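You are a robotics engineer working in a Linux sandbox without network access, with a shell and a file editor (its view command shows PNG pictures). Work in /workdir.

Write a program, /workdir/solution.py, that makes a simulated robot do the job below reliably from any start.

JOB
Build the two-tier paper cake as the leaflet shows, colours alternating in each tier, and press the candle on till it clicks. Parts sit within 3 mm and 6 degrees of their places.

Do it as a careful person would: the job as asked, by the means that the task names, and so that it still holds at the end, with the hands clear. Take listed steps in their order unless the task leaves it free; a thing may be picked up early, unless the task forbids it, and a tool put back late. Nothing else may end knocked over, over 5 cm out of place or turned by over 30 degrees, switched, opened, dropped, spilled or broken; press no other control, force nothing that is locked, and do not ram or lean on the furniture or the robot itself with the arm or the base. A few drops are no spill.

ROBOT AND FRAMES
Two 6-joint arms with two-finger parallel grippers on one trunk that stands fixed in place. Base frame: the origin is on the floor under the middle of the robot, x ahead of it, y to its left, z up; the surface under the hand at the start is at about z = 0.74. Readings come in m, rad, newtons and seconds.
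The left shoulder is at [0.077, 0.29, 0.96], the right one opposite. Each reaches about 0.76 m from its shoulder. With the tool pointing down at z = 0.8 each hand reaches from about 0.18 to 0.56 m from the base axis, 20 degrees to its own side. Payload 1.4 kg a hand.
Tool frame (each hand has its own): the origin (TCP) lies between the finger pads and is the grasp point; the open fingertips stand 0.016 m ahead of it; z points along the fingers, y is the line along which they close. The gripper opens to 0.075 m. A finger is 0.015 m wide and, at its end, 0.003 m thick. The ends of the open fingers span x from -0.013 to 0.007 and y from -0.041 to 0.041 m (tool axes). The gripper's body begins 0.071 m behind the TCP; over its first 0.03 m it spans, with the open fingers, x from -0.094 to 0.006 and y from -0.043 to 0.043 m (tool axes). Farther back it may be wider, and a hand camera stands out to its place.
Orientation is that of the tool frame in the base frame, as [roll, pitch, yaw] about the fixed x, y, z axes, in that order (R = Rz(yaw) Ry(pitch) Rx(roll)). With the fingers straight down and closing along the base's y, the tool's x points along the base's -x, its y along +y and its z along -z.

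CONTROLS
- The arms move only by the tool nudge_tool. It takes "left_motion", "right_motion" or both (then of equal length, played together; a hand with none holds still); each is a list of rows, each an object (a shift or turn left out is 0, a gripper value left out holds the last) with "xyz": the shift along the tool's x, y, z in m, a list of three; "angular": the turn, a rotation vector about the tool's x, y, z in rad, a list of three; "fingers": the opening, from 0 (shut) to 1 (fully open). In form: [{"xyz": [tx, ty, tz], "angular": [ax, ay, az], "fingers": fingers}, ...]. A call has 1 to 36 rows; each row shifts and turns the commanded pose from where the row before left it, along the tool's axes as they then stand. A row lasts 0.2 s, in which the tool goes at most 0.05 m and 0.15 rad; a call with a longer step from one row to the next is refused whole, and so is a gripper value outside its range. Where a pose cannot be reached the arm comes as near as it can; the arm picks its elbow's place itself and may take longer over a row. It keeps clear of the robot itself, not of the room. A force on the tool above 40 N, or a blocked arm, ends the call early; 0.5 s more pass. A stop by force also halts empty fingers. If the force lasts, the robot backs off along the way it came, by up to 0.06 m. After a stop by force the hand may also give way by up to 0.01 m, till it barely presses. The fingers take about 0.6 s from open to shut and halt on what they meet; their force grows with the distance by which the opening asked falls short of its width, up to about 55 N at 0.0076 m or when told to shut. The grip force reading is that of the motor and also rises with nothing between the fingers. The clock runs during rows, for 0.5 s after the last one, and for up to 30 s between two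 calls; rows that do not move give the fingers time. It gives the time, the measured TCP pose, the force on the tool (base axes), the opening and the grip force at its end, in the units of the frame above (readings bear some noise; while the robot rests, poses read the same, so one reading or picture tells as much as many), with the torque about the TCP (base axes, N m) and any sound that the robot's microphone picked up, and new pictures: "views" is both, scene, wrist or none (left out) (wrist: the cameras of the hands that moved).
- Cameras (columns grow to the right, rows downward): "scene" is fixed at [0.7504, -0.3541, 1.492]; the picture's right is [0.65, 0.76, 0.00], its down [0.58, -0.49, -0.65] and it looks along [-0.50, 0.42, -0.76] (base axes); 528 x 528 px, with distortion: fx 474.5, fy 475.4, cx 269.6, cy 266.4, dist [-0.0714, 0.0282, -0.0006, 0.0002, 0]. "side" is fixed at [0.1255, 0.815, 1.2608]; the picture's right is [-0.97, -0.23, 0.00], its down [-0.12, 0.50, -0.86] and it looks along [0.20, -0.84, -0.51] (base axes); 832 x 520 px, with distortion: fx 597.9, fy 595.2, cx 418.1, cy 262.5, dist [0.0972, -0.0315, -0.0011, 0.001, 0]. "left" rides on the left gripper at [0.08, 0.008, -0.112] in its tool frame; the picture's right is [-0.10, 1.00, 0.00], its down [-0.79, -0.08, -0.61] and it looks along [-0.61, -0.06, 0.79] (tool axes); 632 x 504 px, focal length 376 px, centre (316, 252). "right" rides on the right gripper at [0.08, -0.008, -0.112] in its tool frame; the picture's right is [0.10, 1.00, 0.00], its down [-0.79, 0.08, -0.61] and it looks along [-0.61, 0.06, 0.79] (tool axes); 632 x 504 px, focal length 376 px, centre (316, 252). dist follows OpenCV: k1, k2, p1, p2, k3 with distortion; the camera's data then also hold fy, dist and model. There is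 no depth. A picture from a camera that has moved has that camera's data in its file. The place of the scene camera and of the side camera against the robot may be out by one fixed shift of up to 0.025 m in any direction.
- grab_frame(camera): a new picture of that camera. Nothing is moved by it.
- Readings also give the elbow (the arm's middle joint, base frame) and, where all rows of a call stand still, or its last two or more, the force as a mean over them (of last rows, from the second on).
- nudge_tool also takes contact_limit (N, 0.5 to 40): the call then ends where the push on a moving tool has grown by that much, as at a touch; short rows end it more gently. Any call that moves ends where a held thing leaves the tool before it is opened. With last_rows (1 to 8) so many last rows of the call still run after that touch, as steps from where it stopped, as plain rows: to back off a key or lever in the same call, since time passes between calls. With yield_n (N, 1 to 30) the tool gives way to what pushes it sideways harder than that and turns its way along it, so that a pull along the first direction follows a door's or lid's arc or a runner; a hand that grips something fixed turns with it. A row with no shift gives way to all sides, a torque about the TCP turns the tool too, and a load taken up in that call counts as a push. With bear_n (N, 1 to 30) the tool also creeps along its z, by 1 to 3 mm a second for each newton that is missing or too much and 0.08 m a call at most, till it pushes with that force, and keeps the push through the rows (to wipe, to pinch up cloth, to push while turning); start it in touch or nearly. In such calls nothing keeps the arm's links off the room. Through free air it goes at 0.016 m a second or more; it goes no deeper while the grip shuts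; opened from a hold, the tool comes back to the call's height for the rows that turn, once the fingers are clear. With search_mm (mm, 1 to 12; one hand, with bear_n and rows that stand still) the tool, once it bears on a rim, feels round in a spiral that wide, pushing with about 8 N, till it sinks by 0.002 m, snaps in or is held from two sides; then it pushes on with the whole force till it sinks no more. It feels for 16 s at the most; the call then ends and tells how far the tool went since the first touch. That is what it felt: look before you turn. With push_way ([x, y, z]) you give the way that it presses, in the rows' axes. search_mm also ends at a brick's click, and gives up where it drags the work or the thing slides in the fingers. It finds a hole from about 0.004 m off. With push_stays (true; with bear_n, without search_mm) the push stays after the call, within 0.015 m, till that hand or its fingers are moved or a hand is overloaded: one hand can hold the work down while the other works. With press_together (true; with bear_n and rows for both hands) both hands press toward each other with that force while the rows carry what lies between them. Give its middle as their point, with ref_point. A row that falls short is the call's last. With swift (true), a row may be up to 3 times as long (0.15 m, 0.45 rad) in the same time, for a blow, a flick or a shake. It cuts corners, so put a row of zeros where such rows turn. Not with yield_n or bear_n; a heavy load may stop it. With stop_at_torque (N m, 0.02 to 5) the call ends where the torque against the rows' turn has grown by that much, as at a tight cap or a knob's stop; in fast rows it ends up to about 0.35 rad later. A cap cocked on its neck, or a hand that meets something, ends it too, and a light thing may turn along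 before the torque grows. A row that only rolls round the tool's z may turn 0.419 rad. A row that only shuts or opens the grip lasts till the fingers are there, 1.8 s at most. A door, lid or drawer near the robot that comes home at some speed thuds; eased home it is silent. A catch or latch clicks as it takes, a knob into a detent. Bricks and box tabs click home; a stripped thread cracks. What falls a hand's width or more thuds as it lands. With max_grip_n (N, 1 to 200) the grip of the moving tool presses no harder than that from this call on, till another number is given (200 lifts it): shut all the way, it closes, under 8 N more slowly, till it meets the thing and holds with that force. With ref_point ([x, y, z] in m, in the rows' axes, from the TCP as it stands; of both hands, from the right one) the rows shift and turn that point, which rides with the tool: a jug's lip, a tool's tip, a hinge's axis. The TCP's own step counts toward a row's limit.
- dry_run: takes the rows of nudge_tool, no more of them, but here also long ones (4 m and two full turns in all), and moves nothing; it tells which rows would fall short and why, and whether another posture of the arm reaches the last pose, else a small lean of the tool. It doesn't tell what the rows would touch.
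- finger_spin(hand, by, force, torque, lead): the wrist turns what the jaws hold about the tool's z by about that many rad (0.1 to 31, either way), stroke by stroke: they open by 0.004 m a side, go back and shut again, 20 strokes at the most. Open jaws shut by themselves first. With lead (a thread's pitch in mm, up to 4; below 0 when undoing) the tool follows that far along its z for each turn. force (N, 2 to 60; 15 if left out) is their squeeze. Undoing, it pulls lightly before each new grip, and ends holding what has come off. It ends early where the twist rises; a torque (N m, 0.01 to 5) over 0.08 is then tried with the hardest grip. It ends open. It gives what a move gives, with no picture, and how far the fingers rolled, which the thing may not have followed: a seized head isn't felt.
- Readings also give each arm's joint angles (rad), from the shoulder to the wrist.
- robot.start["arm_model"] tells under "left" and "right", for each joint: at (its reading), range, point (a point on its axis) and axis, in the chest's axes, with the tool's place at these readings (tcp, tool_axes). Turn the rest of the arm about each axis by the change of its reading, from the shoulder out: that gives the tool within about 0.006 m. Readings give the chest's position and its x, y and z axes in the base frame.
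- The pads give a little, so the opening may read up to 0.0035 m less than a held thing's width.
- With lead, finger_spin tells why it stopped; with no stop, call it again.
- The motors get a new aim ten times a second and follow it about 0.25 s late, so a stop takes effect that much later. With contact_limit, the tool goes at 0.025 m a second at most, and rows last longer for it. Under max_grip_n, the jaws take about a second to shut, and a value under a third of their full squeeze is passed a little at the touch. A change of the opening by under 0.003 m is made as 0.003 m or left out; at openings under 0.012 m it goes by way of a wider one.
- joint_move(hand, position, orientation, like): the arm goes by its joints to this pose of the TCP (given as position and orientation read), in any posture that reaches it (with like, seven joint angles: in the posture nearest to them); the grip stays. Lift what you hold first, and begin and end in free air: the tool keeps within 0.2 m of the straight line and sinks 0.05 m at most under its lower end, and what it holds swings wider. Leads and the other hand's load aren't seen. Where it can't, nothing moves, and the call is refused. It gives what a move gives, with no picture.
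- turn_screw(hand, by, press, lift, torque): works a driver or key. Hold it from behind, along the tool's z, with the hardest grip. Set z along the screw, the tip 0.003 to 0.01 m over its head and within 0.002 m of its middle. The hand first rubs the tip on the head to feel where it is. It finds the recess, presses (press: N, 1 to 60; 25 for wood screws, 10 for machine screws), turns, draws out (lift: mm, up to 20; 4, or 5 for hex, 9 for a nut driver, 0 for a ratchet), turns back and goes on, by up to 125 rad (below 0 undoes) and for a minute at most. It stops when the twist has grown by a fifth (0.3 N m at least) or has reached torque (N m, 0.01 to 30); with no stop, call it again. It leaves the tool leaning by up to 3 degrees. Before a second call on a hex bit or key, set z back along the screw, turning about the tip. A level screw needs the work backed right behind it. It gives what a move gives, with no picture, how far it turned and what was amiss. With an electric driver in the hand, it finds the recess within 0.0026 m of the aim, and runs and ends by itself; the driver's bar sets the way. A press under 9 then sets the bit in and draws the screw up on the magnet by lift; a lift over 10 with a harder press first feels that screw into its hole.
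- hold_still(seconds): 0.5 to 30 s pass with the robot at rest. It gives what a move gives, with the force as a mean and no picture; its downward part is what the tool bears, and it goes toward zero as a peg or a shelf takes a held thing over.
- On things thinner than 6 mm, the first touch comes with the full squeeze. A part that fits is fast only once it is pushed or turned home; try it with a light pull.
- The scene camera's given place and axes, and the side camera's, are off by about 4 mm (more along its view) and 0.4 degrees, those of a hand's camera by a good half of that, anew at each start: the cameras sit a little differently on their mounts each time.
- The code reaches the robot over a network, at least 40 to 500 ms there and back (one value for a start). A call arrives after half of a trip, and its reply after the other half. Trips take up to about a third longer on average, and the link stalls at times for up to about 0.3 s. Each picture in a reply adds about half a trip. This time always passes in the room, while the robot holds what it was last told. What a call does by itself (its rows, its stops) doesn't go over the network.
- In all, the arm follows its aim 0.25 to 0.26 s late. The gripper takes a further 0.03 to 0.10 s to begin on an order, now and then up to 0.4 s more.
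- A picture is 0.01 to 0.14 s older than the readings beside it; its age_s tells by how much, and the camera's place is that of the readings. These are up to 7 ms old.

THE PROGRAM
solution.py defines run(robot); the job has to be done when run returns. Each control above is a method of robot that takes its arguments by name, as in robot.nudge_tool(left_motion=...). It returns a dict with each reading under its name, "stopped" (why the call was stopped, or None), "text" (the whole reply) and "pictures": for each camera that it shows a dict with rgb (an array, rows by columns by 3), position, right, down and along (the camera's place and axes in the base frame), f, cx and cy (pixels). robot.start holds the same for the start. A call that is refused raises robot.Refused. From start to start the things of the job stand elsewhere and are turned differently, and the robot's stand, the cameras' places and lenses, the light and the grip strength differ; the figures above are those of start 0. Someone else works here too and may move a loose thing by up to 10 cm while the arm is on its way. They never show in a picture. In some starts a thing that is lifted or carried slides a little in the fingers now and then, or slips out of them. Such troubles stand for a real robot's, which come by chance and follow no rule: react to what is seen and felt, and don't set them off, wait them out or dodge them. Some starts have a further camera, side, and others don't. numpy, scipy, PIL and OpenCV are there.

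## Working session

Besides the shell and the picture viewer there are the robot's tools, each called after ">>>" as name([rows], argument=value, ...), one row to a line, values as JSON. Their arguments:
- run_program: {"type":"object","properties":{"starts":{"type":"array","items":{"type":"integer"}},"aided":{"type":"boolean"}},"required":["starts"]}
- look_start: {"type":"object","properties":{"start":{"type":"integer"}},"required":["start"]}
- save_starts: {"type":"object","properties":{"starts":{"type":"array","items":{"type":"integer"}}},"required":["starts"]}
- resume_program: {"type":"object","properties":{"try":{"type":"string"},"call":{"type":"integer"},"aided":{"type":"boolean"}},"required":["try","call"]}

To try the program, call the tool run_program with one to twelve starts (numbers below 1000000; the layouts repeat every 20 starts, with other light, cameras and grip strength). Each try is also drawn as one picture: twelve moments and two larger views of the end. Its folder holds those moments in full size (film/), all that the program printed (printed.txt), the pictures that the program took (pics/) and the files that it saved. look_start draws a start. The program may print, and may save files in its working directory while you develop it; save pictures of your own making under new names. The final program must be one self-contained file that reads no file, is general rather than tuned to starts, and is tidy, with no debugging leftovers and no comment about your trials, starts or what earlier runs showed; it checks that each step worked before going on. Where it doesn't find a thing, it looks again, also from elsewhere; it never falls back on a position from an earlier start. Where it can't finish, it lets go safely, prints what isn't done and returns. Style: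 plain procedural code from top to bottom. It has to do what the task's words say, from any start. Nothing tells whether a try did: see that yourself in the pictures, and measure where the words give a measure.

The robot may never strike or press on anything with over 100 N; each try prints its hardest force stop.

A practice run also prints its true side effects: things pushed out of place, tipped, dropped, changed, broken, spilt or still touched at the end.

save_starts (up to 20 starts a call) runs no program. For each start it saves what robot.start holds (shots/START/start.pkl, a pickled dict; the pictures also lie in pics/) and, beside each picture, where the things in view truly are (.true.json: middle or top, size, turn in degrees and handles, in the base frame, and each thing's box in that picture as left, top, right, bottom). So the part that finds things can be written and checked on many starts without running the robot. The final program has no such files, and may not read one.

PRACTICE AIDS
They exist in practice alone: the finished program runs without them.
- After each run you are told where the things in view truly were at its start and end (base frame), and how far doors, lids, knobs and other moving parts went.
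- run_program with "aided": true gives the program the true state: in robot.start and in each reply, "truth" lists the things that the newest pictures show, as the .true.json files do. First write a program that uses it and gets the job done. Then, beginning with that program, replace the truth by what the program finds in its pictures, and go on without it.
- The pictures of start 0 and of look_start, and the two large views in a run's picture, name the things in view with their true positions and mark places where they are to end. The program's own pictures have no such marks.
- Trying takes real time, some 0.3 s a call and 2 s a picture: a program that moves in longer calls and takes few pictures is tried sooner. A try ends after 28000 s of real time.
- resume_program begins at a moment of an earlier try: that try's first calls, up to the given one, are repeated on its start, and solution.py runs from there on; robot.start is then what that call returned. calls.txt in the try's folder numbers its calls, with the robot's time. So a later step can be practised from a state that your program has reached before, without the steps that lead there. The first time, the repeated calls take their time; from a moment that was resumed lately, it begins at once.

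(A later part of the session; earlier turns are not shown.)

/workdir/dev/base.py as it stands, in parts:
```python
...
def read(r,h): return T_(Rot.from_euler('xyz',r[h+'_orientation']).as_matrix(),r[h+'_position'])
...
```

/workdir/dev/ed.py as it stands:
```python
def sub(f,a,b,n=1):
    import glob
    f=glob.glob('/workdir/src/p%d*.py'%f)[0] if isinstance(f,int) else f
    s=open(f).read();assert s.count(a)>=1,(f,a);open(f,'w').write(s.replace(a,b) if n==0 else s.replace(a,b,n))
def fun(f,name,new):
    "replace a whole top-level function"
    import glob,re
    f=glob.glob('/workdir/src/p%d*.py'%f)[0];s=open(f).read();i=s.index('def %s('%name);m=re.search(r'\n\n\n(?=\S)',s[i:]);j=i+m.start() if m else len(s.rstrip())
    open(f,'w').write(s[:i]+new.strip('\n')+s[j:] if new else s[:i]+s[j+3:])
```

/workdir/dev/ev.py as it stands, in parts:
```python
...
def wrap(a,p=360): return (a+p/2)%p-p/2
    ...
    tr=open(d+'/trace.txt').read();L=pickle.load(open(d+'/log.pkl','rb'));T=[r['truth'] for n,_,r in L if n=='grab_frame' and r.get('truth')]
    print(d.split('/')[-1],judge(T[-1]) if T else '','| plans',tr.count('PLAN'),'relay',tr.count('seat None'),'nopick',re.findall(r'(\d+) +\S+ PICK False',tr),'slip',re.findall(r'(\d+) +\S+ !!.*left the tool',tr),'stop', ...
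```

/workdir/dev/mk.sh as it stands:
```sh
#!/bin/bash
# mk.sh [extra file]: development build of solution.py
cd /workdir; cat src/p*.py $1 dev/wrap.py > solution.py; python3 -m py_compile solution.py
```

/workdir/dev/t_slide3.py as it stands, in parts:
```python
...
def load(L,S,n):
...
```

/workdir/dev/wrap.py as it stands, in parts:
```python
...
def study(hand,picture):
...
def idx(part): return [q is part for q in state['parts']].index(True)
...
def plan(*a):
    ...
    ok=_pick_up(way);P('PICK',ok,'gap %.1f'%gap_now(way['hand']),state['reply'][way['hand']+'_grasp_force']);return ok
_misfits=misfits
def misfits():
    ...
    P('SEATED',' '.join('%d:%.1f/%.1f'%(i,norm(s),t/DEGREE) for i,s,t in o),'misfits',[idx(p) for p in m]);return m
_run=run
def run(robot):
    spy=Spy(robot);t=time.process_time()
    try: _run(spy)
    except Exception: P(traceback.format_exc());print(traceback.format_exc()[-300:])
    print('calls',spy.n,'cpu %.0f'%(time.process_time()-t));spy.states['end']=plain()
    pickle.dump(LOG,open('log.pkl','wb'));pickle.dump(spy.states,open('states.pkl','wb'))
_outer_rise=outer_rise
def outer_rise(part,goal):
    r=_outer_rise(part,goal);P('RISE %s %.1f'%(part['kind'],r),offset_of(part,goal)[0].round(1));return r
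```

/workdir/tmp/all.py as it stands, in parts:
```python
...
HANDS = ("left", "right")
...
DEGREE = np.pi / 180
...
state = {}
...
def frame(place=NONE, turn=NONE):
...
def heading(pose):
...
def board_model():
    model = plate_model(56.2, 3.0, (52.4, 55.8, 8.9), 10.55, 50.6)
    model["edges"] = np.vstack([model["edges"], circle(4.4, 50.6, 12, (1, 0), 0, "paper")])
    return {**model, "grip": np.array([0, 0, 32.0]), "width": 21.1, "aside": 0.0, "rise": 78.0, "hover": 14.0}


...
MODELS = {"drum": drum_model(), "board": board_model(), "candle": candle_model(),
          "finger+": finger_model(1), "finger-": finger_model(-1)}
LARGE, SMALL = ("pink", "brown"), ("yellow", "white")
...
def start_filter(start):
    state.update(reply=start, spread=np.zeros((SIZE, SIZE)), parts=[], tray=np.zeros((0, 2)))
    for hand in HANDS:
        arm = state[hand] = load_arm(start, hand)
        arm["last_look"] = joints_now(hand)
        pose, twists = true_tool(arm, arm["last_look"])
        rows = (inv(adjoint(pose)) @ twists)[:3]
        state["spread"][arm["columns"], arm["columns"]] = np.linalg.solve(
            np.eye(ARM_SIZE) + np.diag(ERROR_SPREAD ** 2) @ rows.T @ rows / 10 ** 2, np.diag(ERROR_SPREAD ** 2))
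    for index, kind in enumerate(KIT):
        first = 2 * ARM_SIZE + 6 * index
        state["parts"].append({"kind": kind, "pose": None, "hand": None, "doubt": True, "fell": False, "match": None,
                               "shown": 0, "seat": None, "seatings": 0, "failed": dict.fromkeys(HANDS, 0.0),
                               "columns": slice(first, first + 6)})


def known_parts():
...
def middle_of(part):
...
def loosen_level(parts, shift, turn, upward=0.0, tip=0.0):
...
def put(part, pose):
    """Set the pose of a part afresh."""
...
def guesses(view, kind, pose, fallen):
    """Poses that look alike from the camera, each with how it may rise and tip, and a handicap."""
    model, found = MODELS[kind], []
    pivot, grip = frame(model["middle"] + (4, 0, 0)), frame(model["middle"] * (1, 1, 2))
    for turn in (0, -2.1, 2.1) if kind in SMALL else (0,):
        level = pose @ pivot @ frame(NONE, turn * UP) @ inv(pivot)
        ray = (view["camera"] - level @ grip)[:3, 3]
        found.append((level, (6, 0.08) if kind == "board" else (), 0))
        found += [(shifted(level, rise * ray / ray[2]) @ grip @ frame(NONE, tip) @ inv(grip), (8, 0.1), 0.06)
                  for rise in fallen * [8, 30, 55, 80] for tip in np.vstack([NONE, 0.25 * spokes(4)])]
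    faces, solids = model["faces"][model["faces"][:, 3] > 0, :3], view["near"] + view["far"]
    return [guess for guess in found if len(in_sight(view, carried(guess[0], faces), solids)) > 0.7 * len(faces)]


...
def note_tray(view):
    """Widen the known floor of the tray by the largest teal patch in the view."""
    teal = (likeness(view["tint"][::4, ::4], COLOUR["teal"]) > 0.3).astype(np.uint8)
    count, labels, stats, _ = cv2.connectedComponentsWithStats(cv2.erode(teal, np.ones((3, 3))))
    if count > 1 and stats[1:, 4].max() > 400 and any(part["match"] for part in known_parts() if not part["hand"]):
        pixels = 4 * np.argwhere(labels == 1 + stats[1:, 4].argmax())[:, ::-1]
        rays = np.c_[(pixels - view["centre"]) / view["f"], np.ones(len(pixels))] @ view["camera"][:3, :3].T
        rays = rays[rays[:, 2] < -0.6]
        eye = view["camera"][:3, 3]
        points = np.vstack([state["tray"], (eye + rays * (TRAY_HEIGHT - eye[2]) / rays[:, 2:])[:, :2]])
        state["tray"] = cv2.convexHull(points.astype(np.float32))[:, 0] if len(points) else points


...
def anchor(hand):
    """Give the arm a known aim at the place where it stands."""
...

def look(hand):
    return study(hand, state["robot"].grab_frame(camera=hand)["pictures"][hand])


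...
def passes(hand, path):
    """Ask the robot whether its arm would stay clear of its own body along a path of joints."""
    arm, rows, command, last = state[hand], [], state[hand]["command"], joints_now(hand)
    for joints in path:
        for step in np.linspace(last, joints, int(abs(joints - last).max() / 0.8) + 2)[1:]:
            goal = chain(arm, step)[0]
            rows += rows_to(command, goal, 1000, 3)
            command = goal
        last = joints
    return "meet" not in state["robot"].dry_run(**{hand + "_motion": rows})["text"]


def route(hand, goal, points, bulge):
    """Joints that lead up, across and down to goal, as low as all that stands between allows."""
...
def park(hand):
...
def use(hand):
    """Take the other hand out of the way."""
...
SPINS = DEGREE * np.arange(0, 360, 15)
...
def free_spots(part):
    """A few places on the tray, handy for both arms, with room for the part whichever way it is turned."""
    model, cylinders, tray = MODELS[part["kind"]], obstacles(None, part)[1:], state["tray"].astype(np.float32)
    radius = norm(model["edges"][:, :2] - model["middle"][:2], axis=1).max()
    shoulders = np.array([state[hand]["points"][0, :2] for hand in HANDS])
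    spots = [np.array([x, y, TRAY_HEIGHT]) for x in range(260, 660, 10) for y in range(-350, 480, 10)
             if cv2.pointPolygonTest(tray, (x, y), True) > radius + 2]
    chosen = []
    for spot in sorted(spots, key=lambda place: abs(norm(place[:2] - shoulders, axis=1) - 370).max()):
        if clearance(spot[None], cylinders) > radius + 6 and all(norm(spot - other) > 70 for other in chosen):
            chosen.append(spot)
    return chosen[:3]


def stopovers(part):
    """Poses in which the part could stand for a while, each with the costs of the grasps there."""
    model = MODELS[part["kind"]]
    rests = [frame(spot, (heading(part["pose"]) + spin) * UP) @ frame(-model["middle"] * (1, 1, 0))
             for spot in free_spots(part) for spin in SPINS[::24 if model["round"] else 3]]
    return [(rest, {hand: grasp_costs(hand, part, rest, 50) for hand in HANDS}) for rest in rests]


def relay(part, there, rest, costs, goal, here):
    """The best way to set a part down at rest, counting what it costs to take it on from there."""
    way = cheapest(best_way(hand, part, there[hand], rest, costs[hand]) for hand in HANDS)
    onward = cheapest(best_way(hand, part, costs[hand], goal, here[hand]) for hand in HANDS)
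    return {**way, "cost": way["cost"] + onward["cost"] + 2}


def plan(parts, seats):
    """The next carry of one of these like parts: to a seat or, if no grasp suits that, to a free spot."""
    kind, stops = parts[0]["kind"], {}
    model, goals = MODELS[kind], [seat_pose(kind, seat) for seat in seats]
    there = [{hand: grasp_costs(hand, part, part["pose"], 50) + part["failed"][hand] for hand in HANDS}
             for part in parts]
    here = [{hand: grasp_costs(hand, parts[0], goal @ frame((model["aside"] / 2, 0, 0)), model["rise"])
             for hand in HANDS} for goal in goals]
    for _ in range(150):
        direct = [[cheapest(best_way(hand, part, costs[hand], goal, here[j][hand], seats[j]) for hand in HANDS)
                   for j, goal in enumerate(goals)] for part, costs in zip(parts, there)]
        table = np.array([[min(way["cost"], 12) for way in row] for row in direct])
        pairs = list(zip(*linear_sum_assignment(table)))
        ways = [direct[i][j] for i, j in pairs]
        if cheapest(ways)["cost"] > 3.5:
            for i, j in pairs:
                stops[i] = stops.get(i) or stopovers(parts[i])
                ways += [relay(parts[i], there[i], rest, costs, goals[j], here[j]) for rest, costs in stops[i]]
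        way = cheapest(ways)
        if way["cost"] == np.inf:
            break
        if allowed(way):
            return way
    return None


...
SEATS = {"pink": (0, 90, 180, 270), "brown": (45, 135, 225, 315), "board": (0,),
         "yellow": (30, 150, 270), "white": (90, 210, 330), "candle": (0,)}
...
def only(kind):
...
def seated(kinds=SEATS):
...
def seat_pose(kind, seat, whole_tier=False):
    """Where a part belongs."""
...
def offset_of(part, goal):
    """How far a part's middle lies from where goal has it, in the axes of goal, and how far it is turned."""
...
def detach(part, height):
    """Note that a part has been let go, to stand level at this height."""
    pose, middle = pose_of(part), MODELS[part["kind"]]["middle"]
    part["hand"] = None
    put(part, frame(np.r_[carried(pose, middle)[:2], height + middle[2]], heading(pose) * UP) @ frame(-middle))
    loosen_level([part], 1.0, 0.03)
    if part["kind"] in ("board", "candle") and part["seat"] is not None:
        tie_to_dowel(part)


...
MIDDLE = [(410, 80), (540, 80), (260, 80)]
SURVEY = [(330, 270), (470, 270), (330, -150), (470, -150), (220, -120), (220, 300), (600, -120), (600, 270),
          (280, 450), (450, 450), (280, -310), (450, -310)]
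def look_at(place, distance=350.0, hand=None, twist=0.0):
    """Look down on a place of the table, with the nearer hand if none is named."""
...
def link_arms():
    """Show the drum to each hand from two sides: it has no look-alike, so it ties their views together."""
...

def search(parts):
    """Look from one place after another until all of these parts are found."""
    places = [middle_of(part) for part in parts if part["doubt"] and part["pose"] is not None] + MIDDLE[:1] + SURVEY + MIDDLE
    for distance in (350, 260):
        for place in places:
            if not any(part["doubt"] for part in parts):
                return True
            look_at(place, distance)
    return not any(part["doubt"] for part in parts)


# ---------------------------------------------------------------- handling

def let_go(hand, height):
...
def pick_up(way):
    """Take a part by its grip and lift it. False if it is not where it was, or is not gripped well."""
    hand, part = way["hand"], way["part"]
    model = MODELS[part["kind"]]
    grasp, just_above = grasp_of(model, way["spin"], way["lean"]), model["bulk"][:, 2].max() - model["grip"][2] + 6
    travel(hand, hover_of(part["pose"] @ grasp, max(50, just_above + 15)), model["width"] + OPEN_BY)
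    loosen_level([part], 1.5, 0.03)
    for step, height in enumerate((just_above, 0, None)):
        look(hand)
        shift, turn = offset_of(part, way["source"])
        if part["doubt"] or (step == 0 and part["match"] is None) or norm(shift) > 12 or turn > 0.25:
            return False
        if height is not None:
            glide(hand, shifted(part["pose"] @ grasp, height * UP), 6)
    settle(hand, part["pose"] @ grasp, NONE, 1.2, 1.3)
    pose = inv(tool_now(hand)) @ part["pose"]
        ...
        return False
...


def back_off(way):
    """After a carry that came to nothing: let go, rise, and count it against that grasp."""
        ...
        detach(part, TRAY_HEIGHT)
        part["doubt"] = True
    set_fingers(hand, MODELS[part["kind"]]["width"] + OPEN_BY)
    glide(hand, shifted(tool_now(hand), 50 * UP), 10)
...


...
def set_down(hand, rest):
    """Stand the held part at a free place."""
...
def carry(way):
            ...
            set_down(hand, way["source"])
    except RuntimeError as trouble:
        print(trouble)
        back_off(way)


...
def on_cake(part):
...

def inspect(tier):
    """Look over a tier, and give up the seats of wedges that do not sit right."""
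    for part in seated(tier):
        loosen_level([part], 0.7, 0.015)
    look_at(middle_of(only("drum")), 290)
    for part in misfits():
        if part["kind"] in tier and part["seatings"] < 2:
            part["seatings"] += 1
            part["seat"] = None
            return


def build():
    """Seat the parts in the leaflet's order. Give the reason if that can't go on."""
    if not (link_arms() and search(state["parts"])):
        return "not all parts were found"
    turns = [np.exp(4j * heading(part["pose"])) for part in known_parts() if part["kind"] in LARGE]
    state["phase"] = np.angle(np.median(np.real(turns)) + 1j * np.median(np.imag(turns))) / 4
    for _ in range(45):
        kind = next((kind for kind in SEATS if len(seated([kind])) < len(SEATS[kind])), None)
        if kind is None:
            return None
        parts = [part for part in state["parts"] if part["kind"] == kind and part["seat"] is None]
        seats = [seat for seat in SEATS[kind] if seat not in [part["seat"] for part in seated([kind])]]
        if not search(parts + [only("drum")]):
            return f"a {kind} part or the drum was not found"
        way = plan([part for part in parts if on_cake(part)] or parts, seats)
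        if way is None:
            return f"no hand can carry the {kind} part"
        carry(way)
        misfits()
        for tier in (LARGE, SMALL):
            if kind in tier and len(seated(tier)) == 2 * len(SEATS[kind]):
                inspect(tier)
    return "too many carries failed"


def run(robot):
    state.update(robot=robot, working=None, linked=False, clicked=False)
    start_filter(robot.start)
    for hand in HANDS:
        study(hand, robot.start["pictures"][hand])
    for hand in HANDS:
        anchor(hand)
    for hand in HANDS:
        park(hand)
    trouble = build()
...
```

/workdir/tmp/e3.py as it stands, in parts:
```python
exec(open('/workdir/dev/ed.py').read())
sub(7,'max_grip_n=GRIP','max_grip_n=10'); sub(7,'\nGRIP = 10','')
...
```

```bash
cd /workdir; python3 - <<'E'
import pickle,glob,numpy as np
for d in sorted(glob.glob('runs/01[78]*')):
    S=pickle.load(open(d+'/states.pkl','rb'));o=[];last=None
    for n in [k for k in S if isinstance(k,int)]+['end']:
        P=pickle.loads(S[n])['parts'];board=P[9]['seat'] is not None
        q=[i for i,p in enumerate(P) if p['seat'] is not None and p['doubt'] and not(board and i<9)]
        if q!=last and q: o.append('%s:%s'%(n,q))
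        last=q
    tr=[l for l in open(d+'/trace.txt') if ' look ' in l]
    print(d[5:],o,tr[-1][22:150].strip())
E
```

```text
017_start0 [] 1:0.72 3:0.79 4:0.72 5:0.67 6:0.75 8:0.56 9:0.80 10:0.69 11:0.80 12:0.70
017_start12 [] 0:0.78 2:0.79 3:0.83 4:0.73 5:0.67 6:0.75 7:0.64 8:0.72 9:0.69 10:0.71 11:0.79 12:0.76 13:0.69 14:0.78 15:0.82 16:0.77
017_start13 ['312:[7]', '355:[7]'] 0:0.83 2:0.81 3:0.80 4:0.76 5:0.71 6:0.76 8:0.78 9:0.74 10:0.72 11:0.78 12:0.76 13:0.63 14:0.81 15:0.62 16:0.73
017_start14 ['298:[8]', '411:[12]'] 0:0.81 1:0.73 3:0.81 4:0.81 5:0.69 6:0.76 7:0.64 8:0.65 9:0.71 10:0.69 11:0.79 12:0.76 13:0.64 14:0.60 15:0.82 16:0.66
017_start16 ['312:[10]'] 0:0.77 1:0.80 2:0.72 3:0.64 4:0.82 5:0.62 6:0.73 7:0.71 8:0.78 9:0.73 10:0.77 11:0.75 12:0.81 13:0.79 14:0.70 15:0.82 16:0.76
017_start8 [] 0:0.46 1:0.73 2:0.76 3:0.72 4:0.78 5:0.71 6:0.69 7:0.58 8:0.65 9:0.72 10:0.79 11:0.76 12:0.80 13:0.77 14:0.83 15:0.78 16:0.75
018_start100 [] 0:0.66 1:0.75 2:0.76 3:0.81 4:0.82 5:0.69 6:0.71 7:0.74 8:0.63 9:0.74 10:0.75 11:0.80 12:0.81 13:0.83 14:0.69 15:0.82 16:0.75
018_start104 ['333:[6]'] 0:0.45 1:0.76 2:0.76 3:0.79 4:0.79 5:0.71 6:0.69 7:0.70 8:0.74 9:0.74 10:0.74 11:0.80 12:0.78 13:0.79 14:0.82 15:0.77 16:0.75
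018_start105 [] 0:0.65 1:0.75 2:0.73 3:0.78 4:0.77 5:0.75 6:0.73 7:0.74 8:0.66 9:0.71 10:0.76 11:0.80 12:0.81 13:0.79 14:0.81 15:0.83 16:0.74
018_start106 [] 0:0.79 1:0.83 2:0.79 3:0.79 4:0.69 5:0.73 6:0.66 7:0.76 8:0.75 9:0.68 10:0.80 11:0.80 12:0.73 13:0.82 14:0.68 15:0.60 16:0.73
018_start107 ['352:[12]'] 0:0.76 1:0.81 2:0.76 3:0.79 4:0.63 5:0.72 6:0.64 7:0.75 8:0.64 9:0.69 10:0.81 11:0.76 12:0.76 13:0.74 14:0.73 15:0.82 16:0.76
018_start109 [] 0:0.77 1:0.82 2:0.80 3:0.79 5:0.76 6:0.68 7:0.48 8:0.79 9:0.69 10:0.80 11:0.78 12:0.79 13:0.83 14:0.78 15:0.61 16:0.73
018_start111 [] 0:0.82 1:0.81 6:0.78 10:0.80 12:0.78 13:0.82
018_start115 [] 0:0.81 1:0.73 3:0.78 4:0.82 5:0.71 6:0.59? 7:0.82 8:0.72 9:0.73 10:0.69 11:0.78 12:0.76 13:0.73 14:0.68 15:0.81 16:0.66
018_start117 [] 0:0.78 1:0.71 2:0.67 3:0.77 4:0.81 5:0.60 6:0.68 7:0.66 8:0.71 9:0.70 10:0.72 11:0.76 12:0.79 13:0.72 14:0.78 15:0.83 16:0.72
018_start118 [] 0:0.46 1:0.74 2:0.74 3:0.75 4:0.71 5:0.73? 6:0.67 7:0.68 8:0.65 9:0.67 10:0.74 11:0.72 12:0.83 13:0.79 14:0.77 15:0.80 16:0.69
```

```bash
cd /workdir; cat > tmp/e4.py <<'E'
exec(open('/workdir/dev/ed.py').read())
sub(2,'"rise": 78.0, "hover": 14.0}','"rise": 78.0, "hover": 14.0,\n            "stub": 8.0}')
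sub(6,'''frame(-model["middle"] * (1, 1, 0))
''','''frame((-model["middle"][0], 0, model.get("stub", 0)))
''')
sub(6,'''def relay(''','''def askew(part):
    """Whether a part may not stand level on the tray's floor: it has fallen, or it is off the tray."""
    return part["fell"] or cv2.pointPolygonTest(state["tray"], middle_of(part)[:2], True) < 0


def relay(''')
sub(6,'''        ways = [direct[i][j] for i, j in pairs]
''','''        ways = [{**direct[i][j], "cost": direct[i][j]["cost"] + 4 * askew(parts[i])} for i, j in pairs]
''')
sub(6,'''"""The next carry of one of these like parts: to a seat or, if no grasp suits that, to a free spot."""''','''"""The next carry of one of these like parts: to a seat or, if it needs a better grasp first, to a free spot."""''')
sub(6,'state["tray"].astype(np.float32)','state["tray"]')
sub(4,'tray=np.zeros((0, 2))','tray=np.zeros((0, 2), np.float32)')
sub(4,'if len(points) else points','if len(points) else state["tray"]')
sub(7,'''    part["hand"] = None
    put(''','''    part.update(hand=None, fell=False)
    put(''')
sub(7,'''    loosen_level([part], 1.0, 0.03)
    if part["kind"] in ("board", "candle") and''','''    loosen_level([part], 1.0, 0.03, *((3, 0.08) if "stub" in MODELS[part["kind"]] else ()))
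    if part["kind"] in ("board", "candle") and''')
sub(4,'(6, 0.08) if kind == "board" else ()','(6, 0.08) if "stub" in model else ()')
sub(7,'    loosen_level([part], 1.5, 0.03)\n','    loosen_level([part], 1.5, 0.03, *((5, 0.08) if askew(part) else ()))\n')
sub(7,'''        part["doubt"] = True
    set_fingers''','''        part.update(doubt=True, fell=True)
    set_fingers''')
sub(7,'''    look(hand)
    part["failed"][hand] += 0.5 * (1 + np.cos(SPINS - way["spin"]))''','''    look(hand)
    part["failed"][hand] += 0.5 * (1 + np.cos(SPINS - way["spin"]))''')
fun(7,'search','''
def search(parts):
    """Look from one place after another until all of these parts are found, or one that has fallen."""
    def found():
        return not any(part["doubt"] for part in parts) or any(part["fell"] and not part["doubt"] for part in parts)

    last_seen = [middle_of(part) for part in parts if part["doubt"] and part["pose"] is not None]
    for distance, twist in ((350, 0), (270, 0.5), (300, -0.5)):
        for place in last_seen + MIDDLE[:1] + SURVEY + MIDDLE:
            if found():
                return
            look_at(place, distance, twist=twist)
''')
fun(7,'misfits','''
def misfit(part):
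    """How badly a part sits on the cake; 1 is the limit."""
    shift, turn = offset_of(part, seat_pose(part["kind"], part["seat"], True))
    return max(norm(shift) / 2.8, turn / (5.5 * DEGREE)) + part["doubt"]
''')
fun(7,'inspect','''
def inspect(tier):
    """Look over a tier, from two sides if need be, and give up the seat of a wedge that does not sit right."""
    for twist in (0.4, -0.4):
        for part in seated(tier):
            loosen_level([part], 0.7, 0.015)
        look_at(middle_of(only("drum")), 290, twist=twist)
        worst = max(seated(tier), key=misfit)
        if misfit(worst) < 1:
            return
    if worst["seatings"] < 2:
        worst.update(seat=None, seatings=worst["seatings"] + 1, fell=worst["doubt"])


def next_kind():
    return next((kind for kind in SEATS if len(seated([kind])) < len(SEATS[kind])), None)
''')
fun(7,'build','''
def build():
    """Seat the parts in the leaflet's order. Give the reason if that can't go on."""
    if not link_arms():
        return "the drum was not found"
    search(state["parts"])
    state["phase"] = np.angle(sum(np.exp(4j * heading(part["pose"])) for part in known_parts()
                                  if part["kind"] in LARGE)) / 4
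    setbacks = 0
    for _ in range(50):
        kind = next_kind()
        if kind is None:
            return None
        parts = [part for part in state["parts"] if part["kind"] == kind and part["seat"] is None]
        seats = [seat for seat in SEATS[kind] if seat not in [part["seat"] for part in seated([kind])]]
        search([only("drum")])
        search(parts)
        parts = [part for part in parts if not part["doubt"]]
        if not parts or only("drum")["doubt"]:
            return f"the {'drum' if parts else kind + ' part'} was not found"
        way = plan([part for part in parts if part["fell"] or on_cake(part)] or parts, seats)
        if way is None:
            setbacks += 1
            if setbacks > 3:
                return f"no hand can carry the {kind} part"
            for part in parts:
                part.update(doubt=True, failed=dict.fromkeys(HANDS, 0.0))
            continue
        carry(way)
        tier = SMALL if seated(["board"]) else LARGE
        if next_kind() in ("board", "candle", None) or any(misfit(part) > 1 for part in seated(tier)):
            inspect(tier)
    return "too many carries failed"
''')
fun(7,'run','''
def run(robot):
    state.update(robot=robot, working=None, linked=False, clicked=False)
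    start_filter(robot.start)
    for hand in HANDS:
        study(hand, robot.start["pictures"][hand])
    try:
        for hand in HANDS:
            anchor(hand)
            park(hand)
        trouble = build()
        use(None)
    except robot.Refused as refusal:
        trouble = f"a move was refused: {refusal}"
    missing = [part["kind"] for part in state["parts"][1:] if part["seat"] is None]
    crooked = [part["kind"] for part in seated() if misfit(part) > 1 and not part["doubt"]]
    if trouble:
        print(f"Not done, as {trouble}. Not on the cake: {', '.join(missing)}.")
    elif crooked:
        print(f"The cake is built, but these parts may not sit right: {', '.join(crooked)}.")
    else:
        print("The cake is built and the candle is on.")
''')
sub(7,'''    except RuntimeError as trouble:
        print(trouble)
        back_off(way)''','''    except state["robot"].Refused:
        anchor(hand)
        if part["hand"]:
            set_down(hand, way["source"])
        raise
    except RuntimeError as slip:
        print(slip)
        back_off(way)''')
s=open('/workdir/dev/wrap.py').read()
a=s.index('_misfits=misfits');b=s.index('_run=run')
s=s[:a]+'''def seated_line():
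    o=[(idx(p),*offset_of(p,seat_pose(p['kind'],p['seat'],True))) for p in seated()]
    P('SEATED',' '.join('%d:%.1f/%.1f'%(i,norm(s),t/DEGREE) for i,s,t in o),'misfits',[idx(p) for p in seated() if misfit(p)>1])
_carry=carry
def carry(way):
    _carry(way);seated_line()
_inspect=inspect
def inspect(tier):
    P('INSPECT');n=len(seated());_inspect(tier);seated_line()
    if len(seated())<n: P('UNSEATED')
'''+s[b:]
open('/workdir/dev/wrap.py','w').write(s)
sub('/workdir/dev/ev.py',"'relay',tr.count('seat None'),","'relay',tr.count('seat None'),'insp',tr.count('INSPECT'),'unseat',tr.count('UNSEATED'),'leant',tr.count('leant'),")
E
python3 tmp/e4.py; grep -n "def passes" -A12 src/p5*.py | tail -3
```

```text
162-
163-
164-def route(hand, goal, points, bulge):
```

```bash
cd /workdir; cat > tmp/e5.py <<'E'
exec(open('/workdir/dev/ed.py').read())
sub(5,'''    return "meet" not in state["robot"].dry_run(**{hand + "_motion": rows})["text"]''','''    try:
        return "meet" not in state["robot"].dry_run(**{hand + "_motion": rows})["text"]
    except state["robot"].Refused:
        return False''')
E
python3 tmp/e5.py; bash dev/mk.sh
```

```text
(no output)
```

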